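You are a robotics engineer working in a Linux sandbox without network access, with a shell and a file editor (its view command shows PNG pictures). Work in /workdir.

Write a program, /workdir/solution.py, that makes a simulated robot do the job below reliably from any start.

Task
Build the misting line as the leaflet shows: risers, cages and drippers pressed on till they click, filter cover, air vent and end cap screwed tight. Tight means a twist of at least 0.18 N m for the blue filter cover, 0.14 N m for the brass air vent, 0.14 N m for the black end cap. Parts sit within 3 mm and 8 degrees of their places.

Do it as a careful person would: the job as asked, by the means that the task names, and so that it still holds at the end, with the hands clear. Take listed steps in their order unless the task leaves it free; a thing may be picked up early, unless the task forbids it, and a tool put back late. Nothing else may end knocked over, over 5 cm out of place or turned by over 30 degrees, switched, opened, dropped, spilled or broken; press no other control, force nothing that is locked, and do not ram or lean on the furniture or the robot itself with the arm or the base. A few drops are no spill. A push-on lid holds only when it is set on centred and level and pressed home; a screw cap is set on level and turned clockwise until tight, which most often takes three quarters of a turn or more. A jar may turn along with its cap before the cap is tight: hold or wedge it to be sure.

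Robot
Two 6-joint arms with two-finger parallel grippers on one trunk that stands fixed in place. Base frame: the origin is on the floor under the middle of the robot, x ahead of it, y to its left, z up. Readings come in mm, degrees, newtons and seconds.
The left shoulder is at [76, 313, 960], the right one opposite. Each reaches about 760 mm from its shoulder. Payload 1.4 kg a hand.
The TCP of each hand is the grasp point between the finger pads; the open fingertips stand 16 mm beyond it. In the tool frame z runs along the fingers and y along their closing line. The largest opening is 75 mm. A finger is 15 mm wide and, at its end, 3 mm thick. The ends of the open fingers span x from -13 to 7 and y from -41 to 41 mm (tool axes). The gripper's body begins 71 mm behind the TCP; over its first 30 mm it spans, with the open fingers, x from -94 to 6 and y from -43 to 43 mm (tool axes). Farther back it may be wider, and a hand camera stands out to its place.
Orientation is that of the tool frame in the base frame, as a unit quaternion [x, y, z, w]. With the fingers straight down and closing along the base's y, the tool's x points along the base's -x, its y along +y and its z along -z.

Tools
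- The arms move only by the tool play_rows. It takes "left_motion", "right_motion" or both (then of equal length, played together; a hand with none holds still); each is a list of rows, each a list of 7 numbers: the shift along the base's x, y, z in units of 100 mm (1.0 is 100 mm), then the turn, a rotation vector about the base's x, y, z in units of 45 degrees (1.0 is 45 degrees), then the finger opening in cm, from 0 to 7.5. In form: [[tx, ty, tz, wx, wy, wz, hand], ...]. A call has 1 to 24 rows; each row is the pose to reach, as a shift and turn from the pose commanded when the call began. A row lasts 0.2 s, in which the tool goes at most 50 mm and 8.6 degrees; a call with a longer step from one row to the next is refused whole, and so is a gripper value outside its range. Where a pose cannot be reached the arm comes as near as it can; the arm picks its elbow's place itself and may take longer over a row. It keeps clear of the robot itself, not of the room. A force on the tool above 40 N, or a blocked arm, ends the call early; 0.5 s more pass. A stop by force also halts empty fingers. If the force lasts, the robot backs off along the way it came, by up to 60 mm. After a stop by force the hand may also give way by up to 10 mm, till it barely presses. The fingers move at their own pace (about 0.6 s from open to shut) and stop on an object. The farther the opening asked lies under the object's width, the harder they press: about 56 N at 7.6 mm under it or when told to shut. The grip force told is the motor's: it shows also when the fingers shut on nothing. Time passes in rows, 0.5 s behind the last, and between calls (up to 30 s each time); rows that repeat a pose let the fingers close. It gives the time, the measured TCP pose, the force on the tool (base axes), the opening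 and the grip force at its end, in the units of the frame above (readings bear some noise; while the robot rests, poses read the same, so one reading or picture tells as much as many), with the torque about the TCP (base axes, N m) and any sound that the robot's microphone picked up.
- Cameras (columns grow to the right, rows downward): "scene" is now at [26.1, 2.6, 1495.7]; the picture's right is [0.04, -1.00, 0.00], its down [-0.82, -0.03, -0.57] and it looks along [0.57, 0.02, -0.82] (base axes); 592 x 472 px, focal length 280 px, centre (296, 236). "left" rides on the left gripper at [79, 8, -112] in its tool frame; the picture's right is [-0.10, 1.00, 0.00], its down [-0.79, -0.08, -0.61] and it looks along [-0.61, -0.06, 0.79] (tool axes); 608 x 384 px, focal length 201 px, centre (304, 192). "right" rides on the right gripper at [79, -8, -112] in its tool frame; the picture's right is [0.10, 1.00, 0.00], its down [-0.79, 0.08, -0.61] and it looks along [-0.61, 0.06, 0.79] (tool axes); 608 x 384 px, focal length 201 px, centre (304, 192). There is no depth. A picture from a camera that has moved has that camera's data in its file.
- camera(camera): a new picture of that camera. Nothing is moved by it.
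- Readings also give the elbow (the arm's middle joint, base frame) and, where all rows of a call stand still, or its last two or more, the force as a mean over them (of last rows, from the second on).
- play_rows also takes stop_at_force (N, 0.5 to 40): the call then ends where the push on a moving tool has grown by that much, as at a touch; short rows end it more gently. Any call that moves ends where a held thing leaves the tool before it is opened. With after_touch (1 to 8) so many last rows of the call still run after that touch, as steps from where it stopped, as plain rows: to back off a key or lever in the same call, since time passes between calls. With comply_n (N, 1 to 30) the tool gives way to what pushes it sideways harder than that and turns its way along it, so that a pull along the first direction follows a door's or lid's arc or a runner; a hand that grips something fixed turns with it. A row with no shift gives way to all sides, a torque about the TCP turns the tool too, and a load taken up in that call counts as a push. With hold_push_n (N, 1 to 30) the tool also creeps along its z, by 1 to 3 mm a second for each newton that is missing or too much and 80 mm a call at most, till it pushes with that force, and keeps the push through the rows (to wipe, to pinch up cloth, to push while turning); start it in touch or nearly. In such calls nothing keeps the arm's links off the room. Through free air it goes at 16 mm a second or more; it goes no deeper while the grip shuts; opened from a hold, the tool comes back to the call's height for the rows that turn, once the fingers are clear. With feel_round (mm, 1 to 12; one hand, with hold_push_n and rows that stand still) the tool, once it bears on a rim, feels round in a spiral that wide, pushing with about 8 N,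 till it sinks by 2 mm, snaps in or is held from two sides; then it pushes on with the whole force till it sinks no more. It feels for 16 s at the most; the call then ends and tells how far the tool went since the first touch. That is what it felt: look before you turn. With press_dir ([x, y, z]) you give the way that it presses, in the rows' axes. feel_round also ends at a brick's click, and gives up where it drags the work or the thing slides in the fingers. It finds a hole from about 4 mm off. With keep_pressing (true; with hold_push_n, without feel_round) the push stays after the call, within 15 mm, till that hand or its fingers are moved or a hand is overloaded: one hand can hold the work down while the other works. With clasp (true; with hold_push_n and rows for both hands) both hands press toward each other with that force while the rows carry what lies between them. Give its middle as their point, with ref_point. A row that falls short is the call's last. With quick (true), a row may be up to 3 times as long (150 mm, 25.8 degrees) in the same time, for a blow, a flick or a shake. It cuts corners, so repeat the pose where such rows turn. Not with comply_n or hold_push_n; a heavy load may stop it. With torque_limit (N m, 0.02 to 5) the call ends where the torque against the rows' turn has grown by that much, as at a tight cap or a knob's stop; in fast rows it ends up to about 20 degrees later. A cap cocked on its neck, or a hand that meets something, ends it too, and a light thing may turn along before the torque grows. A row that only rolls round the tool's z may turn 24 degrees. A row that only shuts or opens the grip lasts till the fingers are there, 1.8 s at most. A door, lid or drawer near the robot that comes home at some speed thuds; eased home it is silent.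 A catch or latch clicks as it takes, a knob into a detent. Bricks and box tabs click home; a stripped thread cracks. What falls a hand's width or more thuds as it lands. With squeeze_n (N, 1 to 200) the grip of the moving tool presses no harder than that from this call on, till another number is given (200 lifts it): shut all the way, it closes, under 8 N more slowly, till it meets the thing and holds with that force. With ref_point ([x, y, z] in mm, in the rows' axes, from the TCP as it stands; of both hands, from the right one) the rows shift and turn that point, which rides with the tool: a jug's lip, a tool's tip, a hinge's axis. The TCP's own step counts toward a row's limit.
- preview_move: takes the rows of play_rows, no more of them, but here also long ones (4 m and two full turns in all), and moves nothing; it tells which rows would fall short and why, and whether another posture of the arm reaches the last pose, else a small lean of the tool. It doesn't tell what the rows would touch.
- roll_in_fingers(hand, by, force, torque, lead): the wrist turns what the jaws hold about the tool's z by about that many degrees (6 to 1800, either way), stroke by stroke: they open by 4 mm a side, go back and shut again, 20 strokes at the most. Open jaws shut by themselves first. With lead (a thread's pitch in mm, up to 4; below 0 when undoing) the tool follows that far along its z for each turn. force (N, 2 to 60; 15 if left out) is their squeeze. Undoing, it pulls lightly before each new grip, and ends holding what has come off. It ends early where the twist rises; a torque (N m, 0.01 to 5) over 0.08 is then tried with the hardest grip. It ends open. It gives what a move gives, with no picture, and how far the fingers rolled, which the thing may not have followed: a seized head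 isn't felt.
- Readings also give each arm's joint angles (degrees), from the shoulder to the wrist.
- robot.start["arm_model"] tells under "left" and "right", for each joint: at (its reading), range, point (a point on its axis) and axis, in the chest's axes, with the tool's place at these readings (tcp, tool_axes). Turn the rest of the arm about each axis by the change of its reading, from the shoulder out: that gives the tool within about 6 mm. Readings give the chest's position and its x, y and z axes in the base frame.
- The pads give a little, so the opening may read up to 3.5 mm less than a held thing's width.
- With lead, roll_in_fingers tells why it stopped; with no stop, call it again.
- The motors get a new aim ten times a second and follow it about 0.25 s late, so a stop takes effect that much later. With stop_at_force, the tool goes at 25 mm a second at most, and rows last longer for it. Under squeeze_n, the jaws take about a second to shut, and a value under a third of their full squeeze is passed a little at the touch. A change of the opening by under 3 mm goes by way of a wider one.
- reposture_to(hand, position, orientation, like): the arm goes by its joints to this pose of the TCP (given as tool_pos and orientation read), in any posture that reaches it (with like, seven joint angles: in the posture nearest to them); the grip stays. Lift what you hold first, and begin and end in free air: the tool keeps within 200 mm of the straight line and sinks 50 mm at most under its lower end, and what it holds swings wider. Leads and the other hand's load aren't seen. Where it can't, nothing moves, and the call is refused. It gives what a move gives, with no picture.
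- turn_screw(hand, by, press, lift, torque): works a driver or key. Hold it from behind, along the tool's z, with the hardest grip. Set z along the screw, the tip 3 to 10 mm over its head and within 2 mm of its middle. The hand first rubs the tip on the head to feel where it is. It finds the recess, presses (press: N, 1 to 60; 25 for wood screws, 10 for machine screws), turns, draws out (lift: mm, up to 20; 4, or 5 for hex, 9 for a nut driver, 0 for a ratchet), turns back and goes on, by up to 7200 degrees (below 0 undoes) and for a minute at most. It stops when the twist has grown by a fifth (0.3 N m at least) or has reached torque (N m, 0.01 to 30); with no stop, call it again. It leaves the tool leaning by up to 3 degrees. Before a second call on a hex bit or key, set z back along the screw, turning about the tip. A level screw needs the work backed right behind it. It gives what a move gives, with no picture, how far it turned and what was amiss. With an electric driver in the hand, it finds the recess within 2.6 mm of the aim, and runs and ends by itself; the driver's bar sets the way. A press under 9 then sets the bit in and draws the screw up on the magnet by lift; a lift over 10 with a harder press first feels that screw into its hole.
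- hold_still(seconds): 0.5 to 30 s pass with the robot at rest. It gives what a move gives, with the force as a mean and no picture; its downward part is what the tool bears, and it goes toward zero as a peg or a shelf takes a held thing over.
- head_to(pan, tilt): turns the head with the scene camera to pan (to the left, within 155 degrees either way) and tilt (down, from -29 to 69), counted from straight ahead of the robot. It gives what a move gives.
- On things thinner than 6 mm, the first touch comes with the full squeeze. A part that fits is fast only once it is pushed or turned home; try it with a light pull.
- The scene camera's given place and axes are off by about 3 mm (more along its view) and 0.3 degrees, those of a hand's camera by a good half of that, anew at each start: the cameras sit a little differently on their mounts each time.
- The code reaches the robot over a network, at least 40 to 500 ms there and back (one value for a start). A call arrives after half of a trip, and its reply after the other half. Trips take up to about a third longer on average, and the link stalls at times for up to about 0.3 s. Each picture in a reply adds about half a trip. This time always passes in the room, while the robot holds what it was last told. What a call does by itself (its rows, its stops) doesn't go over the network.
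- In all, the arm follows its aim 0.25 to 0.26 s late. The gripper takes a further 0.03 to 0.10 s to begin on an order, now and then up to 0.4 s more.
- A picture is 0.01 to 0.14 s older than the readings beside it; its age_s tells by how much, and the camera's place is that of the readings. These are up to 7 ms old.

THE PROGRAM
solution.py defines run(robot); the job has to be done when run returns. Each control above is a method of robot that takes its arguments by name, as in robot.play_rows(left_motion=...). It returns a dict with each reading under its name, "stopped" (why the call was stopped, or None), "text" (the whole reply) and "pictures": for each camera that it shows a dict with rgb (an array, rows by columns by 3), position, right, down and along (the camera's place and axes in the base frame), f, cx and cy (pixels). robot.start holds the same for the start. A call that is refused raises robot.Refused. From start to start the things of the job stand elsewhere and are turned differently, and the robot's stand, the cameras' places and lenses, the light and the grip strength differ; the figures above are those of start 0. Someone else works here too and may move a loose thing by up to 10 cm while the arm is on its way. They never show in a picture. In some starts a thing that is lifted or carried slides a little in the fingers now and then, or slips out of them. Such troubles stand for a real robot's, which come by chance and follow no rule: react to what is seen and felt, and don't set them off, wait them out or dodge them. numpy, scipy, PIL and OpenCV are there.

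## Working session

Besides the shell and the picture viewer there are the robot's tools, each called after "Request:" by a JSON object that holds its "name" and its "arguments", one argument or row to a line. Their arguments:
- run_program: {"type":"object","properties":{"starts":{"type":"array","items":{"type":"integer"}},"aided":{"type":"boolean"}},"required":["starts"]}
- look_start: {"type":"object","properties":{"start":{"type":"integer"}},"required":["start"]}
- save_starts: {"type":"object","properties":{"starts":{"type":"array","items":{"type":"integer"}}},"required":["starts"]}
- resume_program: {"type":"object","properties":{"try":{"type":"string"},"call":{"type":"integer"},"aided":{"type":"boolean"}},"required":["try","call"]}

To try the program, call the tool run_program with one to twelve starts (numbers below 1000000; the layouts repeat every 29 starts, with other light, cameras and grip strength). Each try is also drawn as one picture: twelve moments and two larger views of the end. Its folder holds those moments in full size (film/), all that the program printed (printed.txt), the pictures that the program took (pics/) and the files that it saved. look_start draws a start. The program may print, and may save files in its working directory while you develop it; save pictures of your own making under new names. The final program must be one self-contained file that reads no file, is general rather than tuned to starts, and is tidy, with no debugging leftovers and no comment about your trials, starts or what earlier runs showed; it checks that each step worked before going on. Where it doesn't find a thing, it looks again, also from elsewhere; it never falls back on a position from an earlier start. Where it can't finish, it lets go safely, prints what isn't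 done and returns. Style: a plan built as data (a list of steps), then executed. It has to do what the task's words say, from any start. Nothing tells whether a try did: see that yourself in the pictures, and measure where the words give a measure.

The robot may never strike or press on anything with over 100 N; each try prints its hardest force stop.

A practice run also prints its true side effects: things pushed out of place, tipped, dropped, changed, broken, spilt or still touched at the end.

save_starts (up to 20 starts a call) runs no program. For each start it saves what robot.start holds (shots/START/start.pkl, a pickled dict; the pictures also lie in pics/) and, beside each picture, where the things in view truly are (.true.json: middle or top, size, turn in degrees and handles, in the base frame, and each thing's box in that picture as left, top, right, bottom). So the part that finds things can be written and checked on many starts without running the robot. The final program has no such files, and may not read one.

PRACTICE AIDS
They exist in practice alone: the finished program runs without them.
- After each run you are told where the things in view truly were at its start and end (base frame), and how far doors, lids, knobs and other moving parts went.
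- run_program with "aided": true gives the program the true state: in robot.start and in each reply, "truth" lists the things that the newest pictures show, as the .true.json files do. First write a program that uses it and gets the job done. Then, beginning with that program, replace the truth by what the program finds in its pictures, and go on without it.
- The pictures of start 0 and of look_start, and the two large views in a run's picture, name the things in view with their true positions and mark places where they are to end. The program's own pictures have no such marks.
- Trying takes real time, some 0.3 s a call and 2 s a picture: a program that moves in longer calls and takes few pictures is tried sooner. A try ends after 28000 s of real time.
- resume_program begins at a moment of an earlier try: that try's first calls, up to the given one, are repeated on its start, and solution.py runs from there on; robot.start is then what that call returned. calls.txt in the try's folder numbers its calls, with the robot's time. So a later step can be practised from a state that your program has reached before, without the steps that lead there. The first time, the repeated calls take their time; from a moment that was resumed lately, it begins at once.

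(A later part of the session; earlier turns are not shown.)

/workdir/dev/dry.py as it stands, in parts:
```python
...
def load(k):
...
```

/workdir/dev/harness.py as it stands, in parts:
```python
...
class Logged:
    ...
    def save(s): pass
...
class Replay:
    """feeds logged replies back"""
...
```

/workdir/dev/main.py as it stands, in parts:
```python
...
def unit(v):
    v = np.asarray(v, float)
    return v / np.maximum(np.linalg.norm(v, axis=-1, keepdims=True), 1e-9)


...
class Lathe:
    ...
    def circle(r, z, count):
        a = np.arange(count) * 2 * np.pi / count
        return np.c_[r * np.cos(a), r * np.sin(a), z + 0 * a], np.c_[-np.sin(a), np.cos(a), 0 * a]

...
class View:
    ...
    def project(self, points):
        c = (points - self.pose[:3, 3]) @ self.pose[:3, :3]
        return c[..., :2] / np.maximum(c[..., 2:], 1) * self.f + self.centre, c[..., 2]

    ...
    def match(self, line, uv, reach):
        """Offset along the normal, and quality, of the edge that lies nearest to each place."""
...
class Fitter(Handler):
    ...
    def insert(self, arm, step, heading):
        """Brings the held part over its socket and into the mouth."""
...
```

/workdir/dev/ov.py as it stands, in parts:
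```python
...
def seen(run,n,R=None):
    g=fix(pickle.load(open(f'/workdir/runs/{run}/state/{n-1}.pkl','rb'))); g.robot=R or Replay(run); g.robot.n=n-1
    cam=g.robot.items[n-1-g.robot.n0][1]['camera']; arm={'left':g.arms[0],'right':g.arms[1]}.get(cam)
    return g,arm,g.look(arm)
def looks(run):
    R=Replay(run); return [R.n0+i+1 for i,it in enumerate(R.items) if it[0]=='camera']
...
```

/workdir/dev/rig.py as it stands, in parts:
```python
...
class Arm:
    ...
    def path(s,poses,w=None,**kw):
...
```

View /workdir/tmp/a.png

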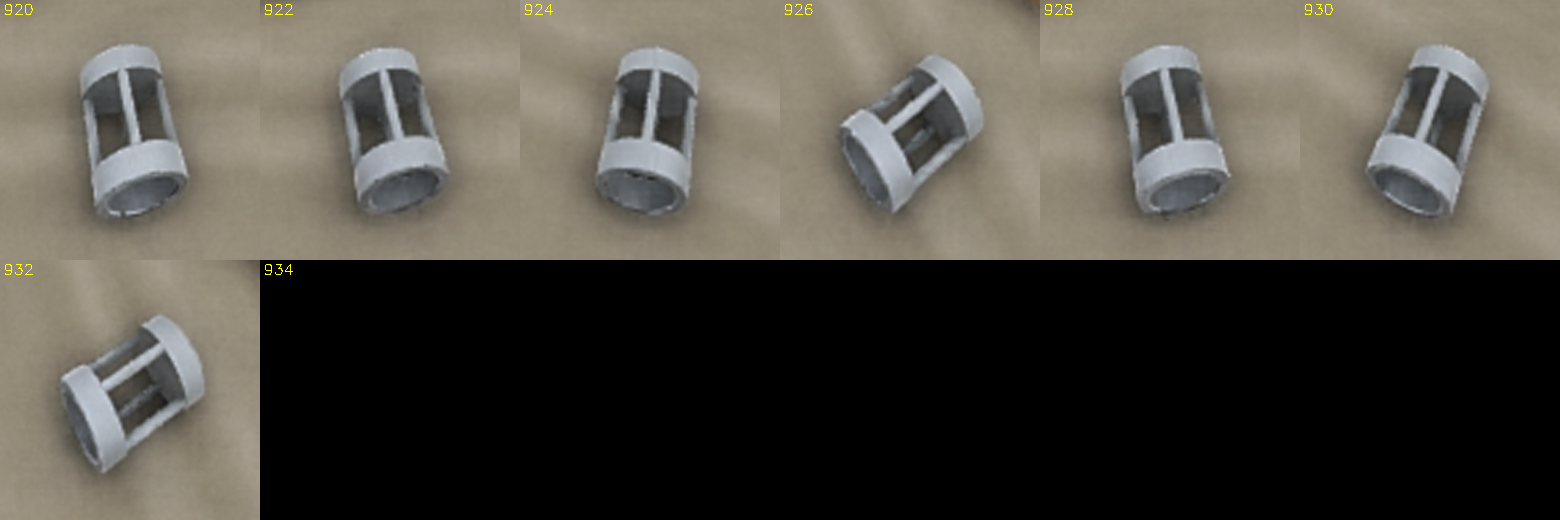

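```bash
cd /workdir && for f in runs/0[34]*/log.txt; do awk -v f=$f '/^## /{step=$0} /examine/ && step ~ /cage/ {print f, $0} /verify/ && step ~ /cage/ {print f, $0}' $f; done | cut -c1-210; echo; for f in runs/04[57]*/log.txt; do grep -H -E "examine|trouble" $f | cut -c1-200; done; cat dev/harness.py | head -120; grep -n "note(" dev/src/7_handling.py | head -20
```

```text
runs/035_start10/log.txt   [483] examine spot=[701.3 -346.4 752.0] views=3 found=True fit=[0.63 2.1 1.1] foot=[702.4 -346.2 781.6] axis=[0.01 0 -1.0]
runs/035_start11/log.txt   [622] examine spot=[602.7 -460.7 752.0] views=3 found=True fit=[0.51 1.9 0.99] foot=[617.7 -465.6 749.5] axis=[-0.76 0.3 0.58]
runs/035_start11/log.txt   [670] examine spot=[602.7 -460.7 752.0] views=3 found=True fit=[0.5 1.9 0.96] foot=[616.6 -467.0 750.3] axis=[-0.76 0.32 0.57]
runs/035_start11/log.txt   [685] examine spot=[602.7 -460.7 752.0] views=3 found=True fit=[0.48 1.9 0.95] foot=[617.2 -463.4 750.4] axis=[-0.78 0.24 0.57]
runs/035_start11/log.txt   [700] examine spot=[602.7 -460.7 752.0] views=3 found=True fit=[0.51 1.9 0.93] foot=[616.7 -464.8 750.4] axis=[-0.73 0.34 0.59]
runs/035_start11/log.txt   [714] examine spot=[606.6 -460.7 752.0] views=3 found=True fit=[0.49 1.9 0.92] foot=[615.8 -466.2 750.8] axis=[-0.73 0.41 0.55]
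runs/035_start12/log.txt   [531] examine spot=[358.7 -299.2 752.0] views=3 found=True fit=[0.68 1.7 0.96] foot=[359.6 -298.0 782.3] axis=[0.02 0.01 -1.0]
runs/035_start13/log.txt   [1120] examine spot=[500.4 -303.1 752.0] views=3 found=True fit=[0.66 1.7 0.99] foot=[499.1 -301.5 782.7] axis=[0.01 0 -1.0]
runs/035_start9/log.txt   [428] examine spot=[571.3 -311.0 752.0] views=3 found=True fit=[0.65 1.8 1.1] foot=[548.7 -313.3 754.4] axis=[1.0 0.07 -0.01]
runs/037_start16/log.txt   [1481] examine spot=[703.3 -111.2 752.0] views=4 found=True fit=[0.61 1.1 1.2] foot=[652.1 -87.4 749.6] axis=[0.03 -0.04 1.0]
runs/037_start16/log.txt   [1487] verify scores=[0.7 0.63 0.5] foot=[650.6 -89.3 751.5] axis=[0.01 0 1.0]
runs/037_start17/log.txt   [1159] examine spot=[708.3 -197.9 752.0] views=3 found=True fit=[0.61 1.3 1.1] foot=[679.1 -225.0 753.3] axis=[0.75 0.66 0]
runs/037_start17/log.txt   [1165] verify scores=[0.37 0.33 0.35] foot=[678.7 -225.4 753.4] axis=[0.75 0.66 0]
runs/037_start17/log.txt   [1180] examine spot=[694.2 -230.7 752.0] views=3 found=True fit=[0.62 1.8 1.1] foot=[679.4 -225.2 753.6] axis=[0.75 0.66 0.01]
runs/037_start17/log.txt   [1186] verify scores=[0.35 0.31 0.36] foot=[679.4 -225.2 753.6] axis=[0.75 0.66 0.01]
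runs/037_start17/log.txt   [1193] examine spot=[728.2 63.3 752.0] views=3 found=False fit=[0.28 0.08 0.08]
runs/037_start17/log.txt   [1200] examine spot=[625.5 -110.0 900.4] views=3 found=False fit=[0 0 0]
runs/037_start17/log.txt   [1211] examine spot=[673.7 -15.7 752.0] views=4 found=False fit=[0.28 0.08 0.23]
runs/037_start17/log.txt   [1225] examine spot=[700.1 -87.9 752.0] views=3 found=False fit=[0.04 0.38 0.21]
runs/037_start18/log.txt   [1275] examine spot=[697.4 -233.8 752.0] views=3 found=True fit=[0.77 1.8 1.5] foot=[676.8 -221.2 739.5] axis=[-0.02 -0.02 1.0]
runs/037_start18/log.txt   [1281] verify scores=[0.62 0.6 0.51] foot=[676.0 -221.7 739.8] axis=[0.01 -0 1.0]
runs/037_start19/log.txt   [1342] examine spot=[673.2 -392.9 752.0] views=3 found=True fit=[0.33 1.7 0.56] foot=[642.4 -413.8 755.8] axis=[0.75 0.66 -0.03]
runs/037_start19/log.txt   [1351] verify scores=[0.27 0.33 0.26] foot=[642.4 -413.8 755.8] axis=[0.75 0.66 -0.03]
runs/037_start19/log.txt   [1360] examine spot=[726.6 -308.6 819.1] views=3 found=False fit=[0.76 1.8 0.24]
runs/037_start19/log.txt   [1372] examine spot=[626.6 -460.6 752.0] views=3 found=True fit=[0.48 1.9 0.67] foot=[636.0 -455.8 750.5] axis=[-0.75 0.34 0.57]
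runs/037_start19/log.txt   [1381] verify scores=[0.26 0.19 0.3] foot=[636.0 -455.8 750.5] axis=[-0.75 0.34 0.57]
runs/037_start19/log.txt   [1390] examine spot=[654.1 -409.4 752.0] views=3 found=True fit=[0.44 1.7 0.94] foot=[647.2 -416.7 755.7] axis=[0.64 0.77 -0.01]
runs/037_start19/log.txt   [1399] verify scores=[0.23 0.43 0.18] foot=[647.9 -416.2 755.3] axis=[0.64 0.77 0.01]
runs/037_start19/log.txt   [1412] examine spot=[697.2 -23.4 752.0] views=3 found=False fit=[0 0 0]
runs/037_start19/log.txt   [1434] examine spot=[655.5 -436.1 752.0] views=3 found=True fit=[0.35 1.8 0.52] foot=[650.4 -409.9 757.1] axis=[-0.6 -0.8 0.01]
runs/037_start19/log.txt   [1443] verify scores=[0.36 0.32 0.18] foot=[650.4 -409.9 757.1] axis=[-0.6 -0.8 0.01]
runs/037_start20/log.txt   [1305] examine spot=[560.7 -138.3 752.0] views=3 found=True fit=[0.59 1.6 1.1] foot=[525.9 -139.0 755.1] axis=[1.0 0.02 -0.03]
runs/037_start20/log.txt   [1311] verify scores=[0.45 0.37 0.23] foot=[526.9 -138.5 754.4] axis=[1.0 -0 -0.05]
runs/037_start20/log.txt   [1322] examine spot=[708.2 130.3 752.0] views=5 found=False fit=[0.31 0.09 0.5]
runs/037_start20/log.txt   [1329] examine spot=[528.6 -137.5 921.2] views=3 found=False fit=[0.15 0 0]
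runs/037_start20/log.txt   [1341] examine spot=[673.6 -15.8 752.0] views=4 found=False fit=[0.08 0.04 0.04]
runs/037_start20/log.txt   [1366] examine spot=[701.7 85.1 752.0] views=4 found=False fit=[0.42 0.05 0.89]
runs/037_start20/log.txt   [1493] examine spot=[561.7 -137.4 752.0] views=3 found=True fit=[0.59 1.7 1.1] foot=[526.5 -138.9 755.4] axis=[1.0 0.02 -0.05]
runs/037_start20/log.txt   [1499] verify scores=[0.45 0.41 0.23] foot=[527.7 -139.4 753.2] axis=[1.0 0.02 -0.04]
runs/037_start20/log.txt   [1506] examine spot=[701.5 70.5 752.0] views=3 found=False fit=[0.28 0.02 0.11]
runs/037_start20/log.txt   [1516] examine spot=[677.5 -27.6 752.0] views=3 found=False fit=[0.08 0.26 0.22]
runs/037_start20/log.txt   [1532] examine spot=[707.1 152.3 752.0] views=3 found=False fit=[0.33 0.11 0.27]
runs/040_start1/log.txt   [175] examine spot=[417.9 -185.0 860.1] views=3 found=False fit=[0 0 0]
runs/040_start1/log.txt   [198] examine spot=[658.0 -35.5 752.0] views=9 found=False fit=[0.21 0.02 0.03]
runs/040_start1/log.txt   [222] examine spot=[590.8 -276.5 752.0] views=3 found=False fit=[0.18 0.75 1.8]
runs/040_start1/log.txt   [283] examine spot=[710.9 -188.8 887.0] views=3 found=False fit=[0.61 1.9 0.21]
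runs/040_start1/log.txt   [292] examine spot=[626.5 -460.6 752.0] views=3 found=True fit=[0.56 1.9 0.73] foot=[630.4 -451.5 749.6] axis=[-0.68 0.41 0.6]
runs/040_start1/log.txt   [298] verify scores=[0.33 0.26 0.3] foot=[630.4 -451.5 749.6] axis=[-0.68 0.41 0.6]
runs/040_start1/log.txt   [333] examine spot=[417.9 -185.0 860.1] views=3 found=False fit=[0 0 0]
runs/040_start1/log.txt   [353] examine spot=[681.1 -61.1 752.0] views=3 found=False fit=[0.47 0.01 0.05]
runs/040_start1/log.txt   [377] examine spot=[710.9 -188.8 887.0] views=3 found=False fit=[0.59 1.9 0.21]
runs/040_start1/log.txt   [386] examine spot=[622.5 -460.6 752.0] views=3 found=True fit=[0.68 1.8 0.76] foot=[629.8 -446.4 750.2] axis=[-0.78 0.12 0.61]
runs/040_start1/log.txt   [392] verify scores=[0.26 0.29 0.3] foot=[629.8 -446.4 750.2] axis=[-0.78 0.12 0.61]
runs/040_start1/log.txt   [455] examine spot=[710.9 -188.8 887.0] views=3 found=False fit=[0.57 1.9 0.22]
runs/040_start1/log.txt   [464] examine spot=[626.4 -460.6 752.0] views=3 found=True fit=[0.62 1.9 0.74] foot=[628.5 -454.7 749.1] axis=[-0.69 0.41 0.59]
runs/040_start1/log.txt   [470] verify scores=[0.29 0.31 0.39] foot=[628.5 -454.7 749.1] axis=[-0.69 0.41 0.59]
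runs/040_start1/log.txt   [533] examine spot=[710.9 -188.8 887.0] views=3 found=False fit=[0.62 1.9 0.21]
runs/040_start1/log.txt   [542] examine spot=[622.5 -460.6 752.0] views=3 found=True fit=[0.65 1.9 0.77] foot=[630.6 -446.8 749.1] axis=[-0.78 0.16 0.6]
runs/040_start1/log.txt   [548] verify scores=[0.33 0.34 0.31] foot=[630.6 -446.8 749.1] axis=[-0.78 0.16 0.6]
runs/040_start10/log.txt   [213] examine spot=[414.7 -184.0 863.2] views=3 found=False fit=[0 0 0]
runs/040_start10/log.txt   [224] examine spot=[732.6 -263.6 752.0] views=3 found=False fit=[-0.01 2.0 -0.4]
runs/040_start10/log.txt   [347] examine spot=[780.9 -289.1 752.0] views=3 found=False fit=[0 0 0]
runs/040_start10/log.txt   [353] examine spot=[725.7 -263.4 752.0] views=3 found=False fit=[-0.01 1.9 -0.2]
runs/040_start10/log.txt   [359] examine spot=[741.3 -266.3 856.8] views=3 found=False fit=[0.34 1.8 0.13]
runs/040_start10/log.txt   [368] examine spot=[622.5 -460.6 752.0] views=3 found=True fit=[0.41 1.9 0.84] foot=[627.6 -452.1 750.8] axis=[-0.74 0.39 0.55]
runs/040_start10/log.txt   [374] verify scores=[0.31 0.48 0.36] foot=[625.9 -451.9 747.9] axis=[-0.62 0.36 0.7]
runs/040_start10/log.txt   [447] examine spot=[592.2 -460.9 752.0] views=3 found=True fit=[0.51 1.8 1.1] foot=[616.7 -450.1 750.4] axis=[-0.75 0.17 0.64]
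runs/040_start10/log.txt   [453] verify scores=[0.32 0.49 0.35] foot=[617.3 -448.8 751.0] axis=[-0.76 0.16 0.63]
runs/040_start10/log.txt   [480] examine spot=[590.8 -461.4 752.0] views=3 found=True fit=[0.47 1.8 1.0] foot=[607.6 -451.2 749.9] axis=[-0.67 0.3 0.68]
runs/040_start10/log.txt   [486] verify scores=[0.38 0.41 0.35] foot=[610.2 -452.1 751.5] axis=[-0.63 0.33 0.7]
runs/040_start13/log.txt   [171] examine spot=[548.0 -228.6 752.0] views=3 found=True fit=[0.78 1.9 1.6] foot=[547.3 -226.7 739.9] axis=[-0.01 -0 1.0]
runs/040_start13/log.txt   [177] verify scores=[0.74 0.7 0.77] foot=[546.6 -226.8 739.9] axis=[0.01 0 1.0]
runs/040_start13/log.txt   [262] examine spot=[748.6 -212.8 752.0] views=3 found=True fit=[0.63 1.5 1.6] foot=[713.6 -186.5 739.2] axis=[-0.01 -0.01 1.0]
runs/040_start13/log.txt   [268] verify scores=[0.73 0.61 0.57] foot=[713.1 -186.5 739.0] axis=[0.01 0 1.0]
runs/040_start13/log.txt   [344] examine spot=[634.9 -283.7 752.0] views=3 found=True fit=[0.69 1.5 0.95] foot=[629.9 -308.1 753.9] axis=[-0.04 1.0 0.01]
runs/040_start13/log.txt   [350] verify scores=[0.44 0.48 0.52] foot=[629.2 -307.7 754.0] axis=[-0.01 1.0 0.02]
runs/040_start13/log.txt   [386] examine spot=[406.8 22.1 752.0] views=3 found=True fit=[0.65 1.5 0.88] foot=[429.0 43.0 753.3] axis=[-0.73 -0.68 0.12]
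runs/040_start13/log.txt   [392] verify scores=[0.41 0.43 0.27] foot=[427.8 44.7 755.3] axis=[-0.72 -0.69 -0]
runs/040_start13/log.txt   [401] examine spot=[685.5 -15.7 752.0] views=3 found=False fit=[0.41 0 0.02]
runs/040_start13/log.txt   [412] examine spot=[725.0 -35.6 752.0] views=3 found=False fit=[0.19 0.03 0.07]
runs/040_start13/log.txt   [423] examine spot=[689.5 111.7 752.0] views=1 found=False
runs/040_start13/log.txt   [429] examine spot=[678.1 160.9 752.0] views=3 found=False fit=[0.18 0.28 0.08]
runs/040_start13/log.txt   [480] examine spot=[404.6 18.4 752.0] views=3 found=True fit=[0.66 1.5 0.9] foot=[428.4 43.7 753.5] axis=[-0.71 -0.7 0.09]
runs/040_start13/log.txt   [486] verify scores=[0.49 0.36 0.4] foot=[428.8 43.2 755.3] axis=[-0.71 -0.7 0]
runs/040_start21/log.txt   [168] examine spot=[370.2 -229.6 752.0] views=3 found=True fit=[0.67 1.5 1.0] foot=[373.8 -237.8 754.0] axis=[-0.62 0.78 0.03]
runs/040_start21/log.txt   [174] verify scores=[0.51 0.58 0.5] foot=[372.9 -238.4 756.3] axis=[-0.61 0.79 -0.02]
runs/040_start21/log.txt   [257] examine spot=[662.3 -236.0 752.0] views=3 found=True fit=[0.74 2.0 1.5] foot=[643.1 -222.3 739.9] axis=[-0.01 0 1.0]
runs/040_start21/log.txt   [263] verify scores=[0.65 0.68 0.75] foot=[642.4 -222.1 739.8] axis=[0.01 0 1.0]
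runs/040_start21/log.txt   [321] examine spot=[352.2 -178.9 752.0] views=3 found=True fit=[0.61 1.8 0.88] foot=[349.5 -178.9 782.6] axis=[0.01 0.02 -1.0]
runs/040_start21/log.txt   [327] verify scores=[0.76 0.72 0.66] foot=[349.1 -179.1 783.6] axis=[-0.01 -0.01 -1.0]
runs/040_start21/log.txt   [361] examine spot=[445.2 -50.0 752.0] views=3 found=True fit=[0.6 1.5 1.1] foot=[451.3 -55.1 753.9] axis=[-0.76 0.64 0.03]
runs/040_start21/log.txt   [367] verify scores=[0.54 0.49 0.44] foot=[451.8 -54.5 754.3] axis=[-0.77 0.64 -0.01]
runs/040_start24/log.txt   [179] examine spot=[479.0 -232.3 752.0] views=3 found=True fit=[0.84 1.9 1.6] foot=[476.1 -228.0 740.8] axis=[-0.02 -0 1.0]
runs/040_start24/log.txt   [185] verify scores=[0.7 0.73 0.73] foot=[475.4 -227.8 740.1] axis=[0.01 -0 1.0]
runs/040_start24/log.txt   [253] examine spot=[643.4 -280.4 752.0] views=3 found=True fit=[0.7 2.0 1.1] foot=[675.1 -282.4 753.2] axis=[-1.0 0.06 0.05]
runs/040_start24/log.txt   [259] verify scores=[0.63 0.61 0.57] foot=[674.6 -281.8 754.1] axis=[-1.0 0.05 0.01]
runs/040_start24/log.txt   [345] examine spot=[694.5 -283.0 752.0] views=3 found=False fit=[-0.09 1.2 -0.13]
runs/040_start24/log.txt   [351] examine spot=[651.3 -280.2 855.4] views=3 found=False fit=[0.68 1.8 0.31]
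runs/040_start24/log.txt   [360] examine spot=[614.6 -460.7 752.0] views=3 found=True fit=[0.61 1.8 0.78] foot=[627.1 -451.8 748.8] axis=[-0.72 0.35 0.6]
runs/040_start24/log.txt   [366] verify scores=[0.31 0.39 0.3] foot=[627.1 -451.8 748.8] axis=[-0.72 0.35 0.6]
runs/040_start24/log.txt   [380] examine spot=[707.4 -307.0 752.0] views=3 found=True fit=[0.68 1.3 1.1] foot=[724.4 -285.1 753.0] axis=[-1.0 0.02 0.03]
runs/040_start24/log.txt   [386] verify scores=[0.67 0.64 0.7] foot=[724.2 -285.5 753.3] axis=[-1.0 0.06 0]
runs/040_start3/log.txt   [175] examine spot=[427.2 -189.1 752.0] views=3 found=True fit=[0.83 1.9 1.9] foot=[427.9 -187.0 739.8] axis=[-0 -0 1.0]
runs/040_start3/log.txt   [181] verify scores=[0.76 0.77 0.77] foot=[427.4 -187.0 740.3] axis=[0.01 -0 1.0]
runs/040_start3/log.txt   [251] examine spot=[570.5 -276.8 752.0] views=3 found=True fit=[0.83 1.8 1.7] foot=[559.7 -272.3 739.8] axis=[-0.01 0.01 1.0]
runs/040_start3/log.txt   [257] verify scores=[0.77 0.76 0.79] foot=[559.2 -272.1 739.9] axis=[0.01 -0 1.0]
runs/040_start3/log.txt   [334] examine spot=[624.7 -253.5 752.0] views=3 found=True fit=[0.61 1.9 0.86] foot=[617.8 -243.8 794.0] axis=[0.01 0.01 -1.0]
runs/040_start3/log.txt   [340] verify scores=[0.8 0.75 0.75] foot=[617.7 -243.8 794.6] axis=[0 0.01 -1.0]
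runs/040_start3/log.txt   [371] examine spot=[401.3 -51.6 752.0] views=3 found=True fit=[0.65 1.5 1.0] foot=[409.5 -58.6 754.1] axis=[-0.72 0.7 0.03]
runs/040_start3/log.txt   [377] verify scores=[0.45 0.44 0.41] foot=[409.1 -59.4 755.7] axis=[-0.7 0.72 -0.01]
runs/040_start3/log.txt   [377] examine spot=[700.1 39.1 752.0] views=0 found=False
runs/040_start3/log.txt   [383] examine spot=[384.4 -34.1 771.5] views=3 found=True fit=[0.62 1.5 0.99] foot=[409.2 -58.8 753.8] axis=[-0.71 0.7 0.03]
runs/040_start3/log.txt   [389] verify scores=[0.52 0.52 0.5] foot=[409.0 -58.6 754.5] axis=[-0.71 0.71 0.03]
runs/040_start6/log.txt   [169] examine spot=[438.3 -239.3 887.6] views=3 found=False fit=[0 0 0]
runs/040_start6/log.txt   [178] examine spot=[614.6 -460.6 752.0] views=3 found=True fit=[0.56 1.9 0.8] foot=[624.8 -455.7 750.1] axis=[-0.73 0.27 0.62]
runs/040_start6/log.txt   [184] verify scores=[0.27 0.36 0.36] foot=[624.8 -455.7 750.1] axis=[-0.73 0.27 0.62]
runs/040_start6/log.txt   [205] examine spot=[586.9 -232.1 752.0] views=8 found=False fit=[0.04 0.52 0.36]
runs/040_start6/log.txt   [307] examine spot=[566.8 -364.0 752.0] views=3 found=True fit=[0.62 1.6 1.1] foot=[580.8 -396.4 753.1] axis=[-0.4 0.91 0.04]
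runs/040_start6/log.txt   [313] verify scores=[0.54 0.53 0.48] foot=[579.5 -396.4 754.7] axis=[-0.39 0.92 0.02]
runs/040_start6/log.txt   [723] examine spot=[450.3 1.9 752.0] views=3 found=True fit=[0.56 1.8 0.82] foot=[449.4 0.21 782.0] axis=[0.01 -0.01 -1.0]
runs/040_start6/log.txt   [729] verify scores=[0.68 0.69 0.69] foot=[449.0 0.28 783.2] axis=[-0.01 0 -1.0]
runs/040_start6/log.txt   [760] examine spot=[434.2 -3.5 752.0] views=3 found=True fit=[0.68 1.5 1.1] foot=[457.0 -26.7 754.1] axis=[-0.72 0.69 0.03]
runs/040_start6/log.txt   [766] verify scores=[0.49 0.58 0.56] foot=[457.1 -26.4 754.1] axis=[-0.72 0.7 0.03]
runs/040_start8/log.txt   [175] examine spot=[546.6 -161.0 752.0] views=3 found=True fit=[0.76 1.8 2.0] foot=[535.9 -154.0 739.7] axis=[-0.01 -0.01 1.0]
runs/040_start8/log.txt   [181] verify scores=[0.79 0.77 0.78] foot=[535.1 -154.2 739.9] axis=[0.01 -0 1.0]
runs/040_start8/log.txt   [258] examine spot=[608.8 -167.2 752.0] views=3 found=True fit=[0.62 1.5 1.1] foot=[608.5 -156.2 753.8] axis=[0.01 -1.0 0.01]
runs/040_start8/log.txt   [264] verify scores=[0.63 0.47 0.55] foot=[608.4 -156.3 754.1] axis=[0.01 -1.0 -0.01]
runs/040_start8/log.txt   [369] examine spot=[590.3 -213.8 752.0] views=3 found=True fit=[0.53 1.8 0.93] foot=[592.0 -216.4 782.5] axis=[0.02 0.01 -1.0]
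runs/040_start8/log.txt   [375] verify scores=[0.85 0.77 0.83] foot=[592.1 -216.5 782.7] axis=[-0 0 -1.0]
runs/040_start8/log.txt   [407] examine spot=[366.4 -81.2 752.0] views=3 found=True fit=[0.64 1.5 1.0] foot=[367.3 -69.2 755.2] axis=[0.03 -1.0 0.01]
runs/040_start8/log.txt   [413] verify scores=[0.62 0.43 0.44] foot=[367.1 -69.6 755.6] axis=[0.03 -1.0 -0.01]
runs/045_start3018/log.txt   [1104] examine spot=[772.2 -279.5 760.9] views=3 found=False fit=[0.59 1.9 0.25]
runs/045_start3018/log.txt   [1111] examine spot=[811.4 -291.3 752.0] views=2 found=False fit=[0.06 0.95 0.13]
runs/045_start3018/log.txt   [1117] examine spot=[622.5 -452.7 752.0] views=3 found=False fit=[-0.14 0.96 -0.25]
runs/045_start3018/log.txt   [1183] examine spot=[808.5 -305.7 752.0] views=3 found=False fit=[0 0 0]
runs/045_start3018/log.txt   [1189] examine spot=[772.2 -279.5 760.9] views=3 found=False fit=[0.01 1.7 0.02]
runs/045_start3018/log.txt   [1205] examine spot=[808.8 -298.4 752.0] views=2 found=False fit=[0.27 1.7 0.56]
runs/045_start3018/log.txt   [1211] examine spot=[772.2 -279.5 760.9] views=3 found=False fit=[0.57 1.9 0.26]
runs/045_start3018/log.txt   [1228] examine spot=[756.5 -288.1 752.0] views=3 found=False fit=[-0.01 1.1 -0.01]
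runs/045_start3018/log.txt   [1228] examine spot=[804.5 -288.1 752.0] views=0 found=False
runs/045_start3018/log.txt   [1237] examine spot=[614.6 -460.6 752.0] views=3 found=True fit=[0.51 1.9 0.79] foot=[626.6 -453.7 750.1] axis=[-0.76 0.21 0.61]
runs/045_start3018/log.txt   [1264] examine spot=[772.2 -279.5 760.9] views=3 found=False fit=[0.37 0.25 0.02]
runs/047_start4004/log.txt   [926] examine spot=[387.4 -159.8 752.0] views=3 found=True fit=[0.69 1.9 1.1] foot=[419.8 -156.4 753.4] axis=[-0.98 -0.18 0.05]
runs/047_start4004/log.txt   [932] verify scores=[0.45 0.47 0.41] foot=[419.1 -157.0 756.1] axis=[-0.99 -0.16 0.02]
runs/047_start4004/log.txt   [1103] examine spot=[430.4 -2.2 752.0] views=3 found=True fit=[0.61 1.8 0.84] foot=[431.3 -0.16 782.1] axis=[0.01 0.01 -1.0]
runs/047_start4004/log.txt   [1110] verify scores=[0.71 0.73 0.68] foot=[431.0 -0.36 783.7] axis=[-0.01 -0.01 -1.0]
runs/047_start4004/log.txt   [1144] examine spot=[435.6 1.8 752.0] views=3 found=True fit=[0.67 1.8 1.1] foot=[455.3 -21.3 753.4] axis=[-0.63 0.78 0.03]
runs/047_start4004/log.txt   [1151] verify scores=[0.5 0.45 0.46] foot=[454.6 -21.6 755.5] axis=[-0.62 0.78 -0.02]
runs/047_start4022/log.txt   [1135] examine spot=[426.6 2.8 752.0] views=3 found=True fit=[0.84 1.9 1.5] foot=[428.0 -1.3 740.9] axis=[-0.01 0.02 1.0]
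runs/047_start4022/log.txt   [1142] verify scores=[0.73 0.71 0.7] foot=[427.4 -0.96 740.5] axis=[0.01 0 1.0]

runs/045_start3018/log.txt:  [367] trouble step=vent what=the vent has slipped out
runs/045_start3018/log.txt:  [378] examine spot=[386.6 153.3 752.0] views=3 found=True fit=[0.44 0.82 1.6] foot=[387.5 154.5 739.6] axis=[0 -0.01 1.0]
runs/045_start3018/log.txt:  [394] trouble step=vent what=the vent has slipped out
runs/045_start3018/log.txt:  [405] examine spot=[378.5 157.2 752.0] views=3 found=True fit=[0.44 0.82 1.7] foot=[380.1 157.4 739.4] axis=[0.01 -0 1.0]
runs/045_start3018/log.txt:  [943] trouble step=blue spinner what=out of reach
runs/045_start3018/log.txt:  [1096] trouble step=blue cage what=no cage is in sight heard=snap
runs/045_start3018/log.txt:  [1104] examine spot=[772.2 -279.5 760.9] views=3 found=False fit=[0.59 1.9 0.25]
runs/045_start3018/log.txt:  [1111] examine spot=[811.4 -291.3 752.0] views=2 found=False fit=[0.06 0.95 0.13]
runs/045_start3018/log.txt:  [1117] examine spot=[622.5 -452.7 752.0] views=3 found=False fit=[-0.14 0.96 -0.25]
runs/045_start3018/log.txt:  [1145] trouble step=blue cage what=no cage is in sight heard=snap
runs/045_start3018/log.txt:  [1175] trouble step=blue cage what=no cage is in sight heard=snap
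runs/045_start3018/log.txt:  [1183] examine spot=[808.5 -305.7 752.0] views=3 found=False fit=[0 0 0]
runs/045_start3018/log.txt:  [1189] examine spot=[772.2 -279.5 760.9] views=3 found=False fit=[0.01 1.7 0.02]
runs/045_start3018/log.txt:  [1198] trouble step=blue cage what=the right arm was stopped: stopped in row 1 (right hand): the arm was blocked; the commanded pose is now the measured one heard=snap
runs/045_start3018/log.txt:  [1205] examine spot=[808.8 -298.4 752.0] views=2 found=False fit=[0.27 1.7 0.56]
runs/045_start3018/log.txt:  [1211] examine spot=[772.2 -279.5 760.9] views=3 found=False fit=[0.57 1.9 0.26]
runs/045_start3018/log.txt:  [1219] trouble step=blue cage what=the right arm was stopped: stopped in row 2 (right hand): the force on the tool passed its limit at 40 N (the readings are from after th
runs/045_start3018/log.txt:  [1228] examine spot=[756.5 -288.1 752.0] views=3 found=False fit=[-0.01 1.1 -0.01]
runs/045_start3018/log.txt:  [1228] examine spot=[804.5 -288.1 752.0] views=0 found=False
runs/045_start3018/log.txt:  [1229] trouble step=blue cage what=the right arm was stopped: stopped in row 17 (right hand): the arm was blocked; the commanded pose is now the measured one heard=snap
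runs/045_start3018/log.txt:  [1237] examine spot=[614.6 -460.6 752.0] views=3 found=True fit=[0.51 1.9 0.79] foot=[626.6 -453.7 750.1] axis=[-0.76 0.21 0.61]
runs/045_start3018/log.txt:  [1245] trouble step=blue cage what=the right arm was stopped: stopped in row 2 (right hand): the force on the tool passed its limit at 40 N (the readings are from after th
runs/045_start3018/log.txt:  [1255] trouble step=blue cage what=the right arm was stopped: stopped in row 8 (right hand): the force on the tool passed its limit at 40 N (the readings are from after th
runs/045_start3018/log.txt:  [1264] examine spot=[772.2 -279.5 760.9] views=3 found=False fit=[0.37 0.25 0.02]
runs/045_start3018/log.txt:  [1272] trouble step=blue cage what=the right arm was stopped: stopped in row 4 (right hand): the force on the tool passed its limit at 40 N (the readings are from after th
runs/045_start3024/log.txt:  [912] trouble step=blue spinner what=the spinner doesn't go in
runs/045_start3024/log.txt:  [921] examine spot=[411.2 1.6 752.0] views=3 found=True fit=[0.61 1.5 1.3] foot=[413.0 1.7 740.6] axis=[0.02 0.02 1.0]
runs/045_start3029/log.txt:  [153] trouble step=seal what=the seal doesn't go in
runs/045_start3030/log.txt:  [77] trouble step=cover what=the cover isn't where it was
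runs/045_start3030/log.txt:  [80] trouble step=cover what=the cover isn't where it was
runs/047_start4004/log.txt:  [233] trouble step=end cap what=the end cap isn't where it was
runs/047_start4004/log.txt:  [914] trouble step=green cage what=the left arm was stopped: stopped in row 2 (left hand): the held thing left the tool; the commanded pose is now the measured one heard=t
runs/047_start4004/log.txt:  [926] examine spot=[387.4 -159.8 752.0] views=3 found=True fit=[0.69 1.9 1.1] foot=[419.8 -156.4 753.4] axis=[-0.98 -0.18 0.05]
runs/047_start4004/log.txt:  [1061] trouble step=blue cage what=the left arm was stopped: stopped in row 7 (left hand): the arm was blocked; the commanded pose is now the measured one
runs/047_start4004/log.txt:  [1081] trouble step=blue cage what=the left arm was stopped: stopped in row 5 (left hand): the arm was blocked; the commanded pose is now the measured one
runs/047_start4004/log.txt:  [1103] examine spot=[430.4 -2.2 752.0] views=3 found=True fit=[0.61 1.8 0.84] foot=[431.3 -0.16 782.1] axis=[0.01 0.01 -1.0]
runs/047_start4004/log.txt:  [1144] examine spot=[435.6 1.8 752.0] views=3 found=True fit=[0.67 1.8 1.1] foot=[455.3 -21.3 753.4] axis=[-0.63 0.78 0.03]
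runs/047_start4006/log.txt:  [242] trouble step=end cap what=the end cap isn't where it was
runs/047_start4006/log.txt:  [880] trouble step=green spinner what=the spinner doesn't go home
runs/047_start4006/log.txt:  [900] trouble step=green spinner what=the spinner doesn't go home
runs/047_start4006/log.txt:  [921] examine spot=[422.4 -8.4 752.0] views=3 found=True fit=[0.62 1.5 1.4] foot=[422.3 -8.5 750.1] axis=[0.02 0.01 -1.0]
runs/047_start4021/log.txt:  [795] trouble step=green spinner what=the spinner isn't where it was
runs/047_start4021/log.txt:  [798] trouble step=green spinner what=the spinner isn't where it was
runs/047_start4022/log.txt:  [887] trouble step=blue spinner what=the spinner isn't where it was
runs/047_start4022/log.txt:  [1125] trouble step=yellow cage what=the cage doesn't go in
runs/047_start4022/log.txt:  [1135] examine spot=[426.6 2.8 752.0] views=3 found=True fit=[0.84 1.9 1.5] foot=[428.0 -1.3 740.9] axis=[-0.01 0.02 1.0]
runs/047_start4026/log.txt:  [885] trouble step=blue spinner what=the spinner isn't where it was
"""dev only: logs calls, saves states"""
import sys,pickle,time,os,traceback,re
sys.path.insert(0,'/workdir/dev')
import numpy as np
np.set_printoptions(suppress=True,linewidth=200,precision=2,legacy='1.25')
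import main
class Logged:
    def __init__(s,robot,n=0): s.r=robot; s.start=robot.start; s.Refused=robot.Refused; s.n=n; s.n0=n; s.last=robot.start; s.f=open('log.pkl','wb'); s.add((s.start,None,n))
    def add(s,x): pickle.dump(x,s.f); s.f.flush()
    def __getattr__(s,name):
        def f(**kw):
            s.n+=1
            try: rep=getattr(s.r,name)(**kw)
            except s.Refused as e: print('REFUSED',name,e); s.add((name,kw,None)); raise
            s.add((name,kw,rep))
            if 't' in rep: s.last=rep
            return rep
        return f
    def save(s): pass
def loadlog(run):
    f=open(f'/workdir/runs/{run}/log.pkl','rb'); st,items,n0=pickle.load(f)
    if items is None:
        items=[]
        try:
            while 1: items.append(pickle.load(f))
        except (EOFError,pickle.UnpicklingError): pass
    return st,items,n0
def snapshot(obj,tag=''):
    r=obj.robot; obj.robot=None; os.makedirs('state',exist_ok=True)
    try: pickle.dump(obj,open(f'state/{r.n}.pkl','wb'))
    finally: obj.robot=r
    if tag is not None: print(f'## state {r.n} {tag} t={r.last["t"]}')
def restore(robot,run,n):
    obj=pickle.load(open(f'/workdir/runs/{run}/state/{n}.pkl','rb')); obj.robot=Logged(robot,n); return obj
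KEYS=('t:','left_','right_','chest','head pan','left joints','right joints','taken')
def extra(rep): return " | ".join(l for l in rep["text"].split("\n") if l and not l.startswith(KEYS+("stops so far","stopped in")))
class Replay:
    """feeds logged replies back"""
    class Refused(Exception): pass
    class End(Exception): pass
    def __init__(s,run,n=None):
        s.start,s.items,s.n0=loadlog(run); s.n=s.n0 if n is None else n; s.last=s.start
    def __getattr__(s,name):
        def f(**kw):
            if s.n-s.n0>=len(s.items): raise s.End()
            nm,k,rep=s.items[s.n-s.n0]; s.n+=1
            if nm!=name or k.get('camera')!=kw.get('camera'): raise s.End(f'diverged at {s.n}: {nm} vs {name}')
            if 't' in rep: s.last=rep
            return rep
        return f
164:        note('examine', spot=spot, views=len(views), found=place is not None, fit=np.array(part.dbg[1:]) if len(views) > 1 else None, foot=place if place is None else place[:3, 3], axis=place if place is None else place[:3, 2])  # DEV
168:            note('verify', scores=np.array(scores), foot=part.pose[:3, 3] if part.known else None, axis=part.pose[:3, 2] if part.known else None)  # DEV
226:        note('hover', part=part, moved=part.pose[:3, 3] - planned if part.known else None)  # DEV
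233:        note('around', part=part, off=gap(arm.pose, target())[:3])  # DEV
239:        note('rest', off=gap(arm.pose, target())[:3], elbow=arm.q[2] / DEG)  # DEV
246:        note('grip', width=arm.width)  # DEV
266:            note('unseen', part=part)  # DEV
270:        note('held', part=part, width=arm.width, shift=gap(before, part.local) * [1, 1, 1, 57, 57, 57])  # DEV
```

```bash
cd /workdir/dev && cat > ../tmp/pol_data.py <<'E'
"""collects the views of examined cages"""
import sys,re,glob; sys.path.insert(0,'/workdir/dev')
from ov import *
cases=[]
for f in sorted(glob.glob('/workdir/runs/0[34]*/log.txt')):
    run=f.split('/')[-2]; step=''; R=None
    for l in open(f):
        if l.startswith('## '): step=l
        m=re.match(r'\s+\[(\d+)\] examine .*views=(\d+) found=True .*foot=\[(.*?)\] axis=\[(.*?)\]',l)
        if m and 'cage' in step:
            n,k=int(m[1]),int(m[2]); foot,axis=np.array(m[3].split(),float),np.array(m[4].split(),float)
            if .3<abs(axis[2])<.95: continue
            if any(c['run']==run and np.linalg.norm(c['foot']-foot)<3 for c in cases): continue
            try:
                R=R or Replay(run); L=[x for x in looks(run) if x<=n][-k:]
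                got=[seen(run,x,R) for x in L]
            except Exception as e: print(run,n,'skip',repr(e)); continue
            g=got[-1][0]; g.robot=None
            for _,_,v in got: v.slopes={}; v.camera=None; v.light=v.light.astype(np.float32)
            cases.append(dict(run=run,n=n,foot=foot,axis=unit(axis)))
            pickle.dump((cases[-1],g,[v for _,_,v in got]),open(f'/workdir/tmp/pol_{len(cases)-1:02d}.pkl','wb'))
            print(len(cases)-1,run,n,foot,axis,flush=True)
E
python3 ../tmp/pol_data.py 2>&1 | tail -50; du -sh ../tmp/pol_*.pkl | tail -1; df -h /workdir | tail -1
```

```text
0 035_start10 483 [ 702.4 -346.2  781.6] [ 0.01  0.   -1.  ]
1 035_start12 531 [ 359.6 -298.   782.3] [ 0.02  0.01 -1.  ]
2 035_start13 1120 [ 499.1 -301.5  782.7] [ 0.01  0.   -1.  ]
3 035_start9 428 [ 548.7 -313.3  754.4] [ 1.    0.07 -0.01]
4 037_start16 1481 [652.1 -87.4 749.6] [ 0.03 -0.04  1.  ]
5 037_start17 1159 [ 679.1 -225.   753.3] [0.75 0.66 0.  ]
6 037_start18 1275 [ 676.8 -221.2  739.5] [-0.02 -0.02  1.  ]
7 037_start19 1342 [ 642.4 -413.8  755.8] [ 0.75  0.66 -0.03]
8 037_start19 1390 [ 647.2 -416.7  755.7] [ 0.64  0.77 -0.01]
9 037_start19 1434 [ 650.4 -409.9  757.1] [-0.6  -0.8   0.01]
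10 037_start20 1305 [ 525.9 -139.   755.1] [ 1.    0.02 -0.03]
11 040_start13 171 [ 547.3 -226.7  739.9] [-0.01 -0.    1.  ]
12 040_start13 262 [ 713.6 -186.5  739.2] [-0.01 -0.01  1.  ]
13 040_start13 344 [ 629.9 -308.1  753.9] [-0.04  1.    0.01]
14 040_start13 386 [429.   43.  753.3] [-0.73 -0.68  0.12]
15 040_start21 168 [ 373.8 -237.8  754. ] [-0.62  0.78  0.03]
16 040_start21 257 [ 643.1 -222.3  739.9] [-0.01  0.    1.  ]
17 040_start21 321 [ 349.5 -178.9  782.6] [ 0.01  0.02 -1.  ]
18 040_start21 361 [451.3 -55.1 753.9] [-0.76  0.64  0.03]
19 040_start24 179 [ 476.1 -228.   740.8] [-0.02 -0.    1.  ]
20 040_start24 253 [ 675.1 -282.4  753.2] [-1.    0.06  0.05]
21 040_start24 380 [ 724.4 -285.1  753. ] [-1.    0.02  0.03]
22 040_start3 175 [ 427.9 -187.   739.8] [-0. -0.  1.]
23 040_start3 251 [ 559.7 -272.3  739.8] [-0.01  0.01  1.  ]
24 040_start3 334 [ 617.8 -243.8  794. ] [ 0.01  0.01 -1.  ]
25 040_start3 371 [409.5 -58.6 754.1] [-0.72  0.7   0.03]
26 040_start6 307 [ 580.8 -396.4  753.1] [-0.4   0.91  0.04]
27 040_start6 723 [449.4    0.21 782.  ] [ 0.01 -0.01 -1.  ]
28 040_start6 760 [457.  -26.7 754.1] [-0.72  0.69  0.03]
29 040_start8 175 [ 535.9 -154.   739.7] [-0.01 -0.01  1.  ]
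30 040_start8 258 [ 608.5 -156.2  753.8] [ 0.01 -1.    0.01]
31 040_start8 369 [ 592.  -216.4  782.5] [ 0.02  0.01 -1.  ]
32 040_start8 407 [367.3 -69.2 755.2] [ 0.03 -1.    0.01]
33 047_start4004 926 [ 419.8 -156.4  753.4] [-0.98 -0.18  0.05]
34 047_start4004 1103 [431.3   -0.16 782.1 ] [ 0.01  0.01 -1.  ]
35 047_start4004 1144 [455.3 -21.3 753.4] [-0.63  0.78  0.03]
36 047_start4022 1135 [428.   -1.3 740.9] [-0.01  0.02  1.  ]
17M	../tmp/pol_36.pkl
/dev/vda        252G   32G   50G  39% /
```

```bash
cd /workdir/dev && cat > ../tmp/pol_sheet.py <<'E'
import sys; sys.path.insert(0,'/workdir/dev')
from ov import *
ims=[]
for i in [3,5,7,10,13,14,15,18,20,21,25,26,28,30,32,33,35,0,11]:
    c,g,views=pickle.load(open(f'/workdir/tmp/pol_{i:02d}.pkl','rb'))
    P=c['foot']+21*c['axis']
    for v in (views[0],views[-1]):
        uv,ahead=v.project(P[None]); uv=uv[0]; s=95/(34*v.f/ahead[0])
        M=np.array([[-s,0,95+s*uv[0]],[0,-s,95+s*uv[1]]])
        im=cv2.warpAffine(np.clip(v.rgb,0,255).astype(np.uint8),M,(190,190),flags=cv2.INTER_CUBIC)
        f=M@np.r_[v.project((c['foot']-8*c['axis'])[None])[0][0],1]
        cv2.circle(im,tuple(int(x) for x in f),3,(255,0,0),-1)
        cv2.putText(im,str(i),(3,14),0,.5,(255,255,0)); ims.append(im)
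while len(ims)%8: ims.append(0*ims[0])
Image.fromarray(np.vstack([np.hstack(ims[i:i+8]) for i in range(0,len(ims),8)])).save('/workdir/tmp/a.png')
E
python3 ../tmp/pol_sheet.py
```

```text
(no output)
```

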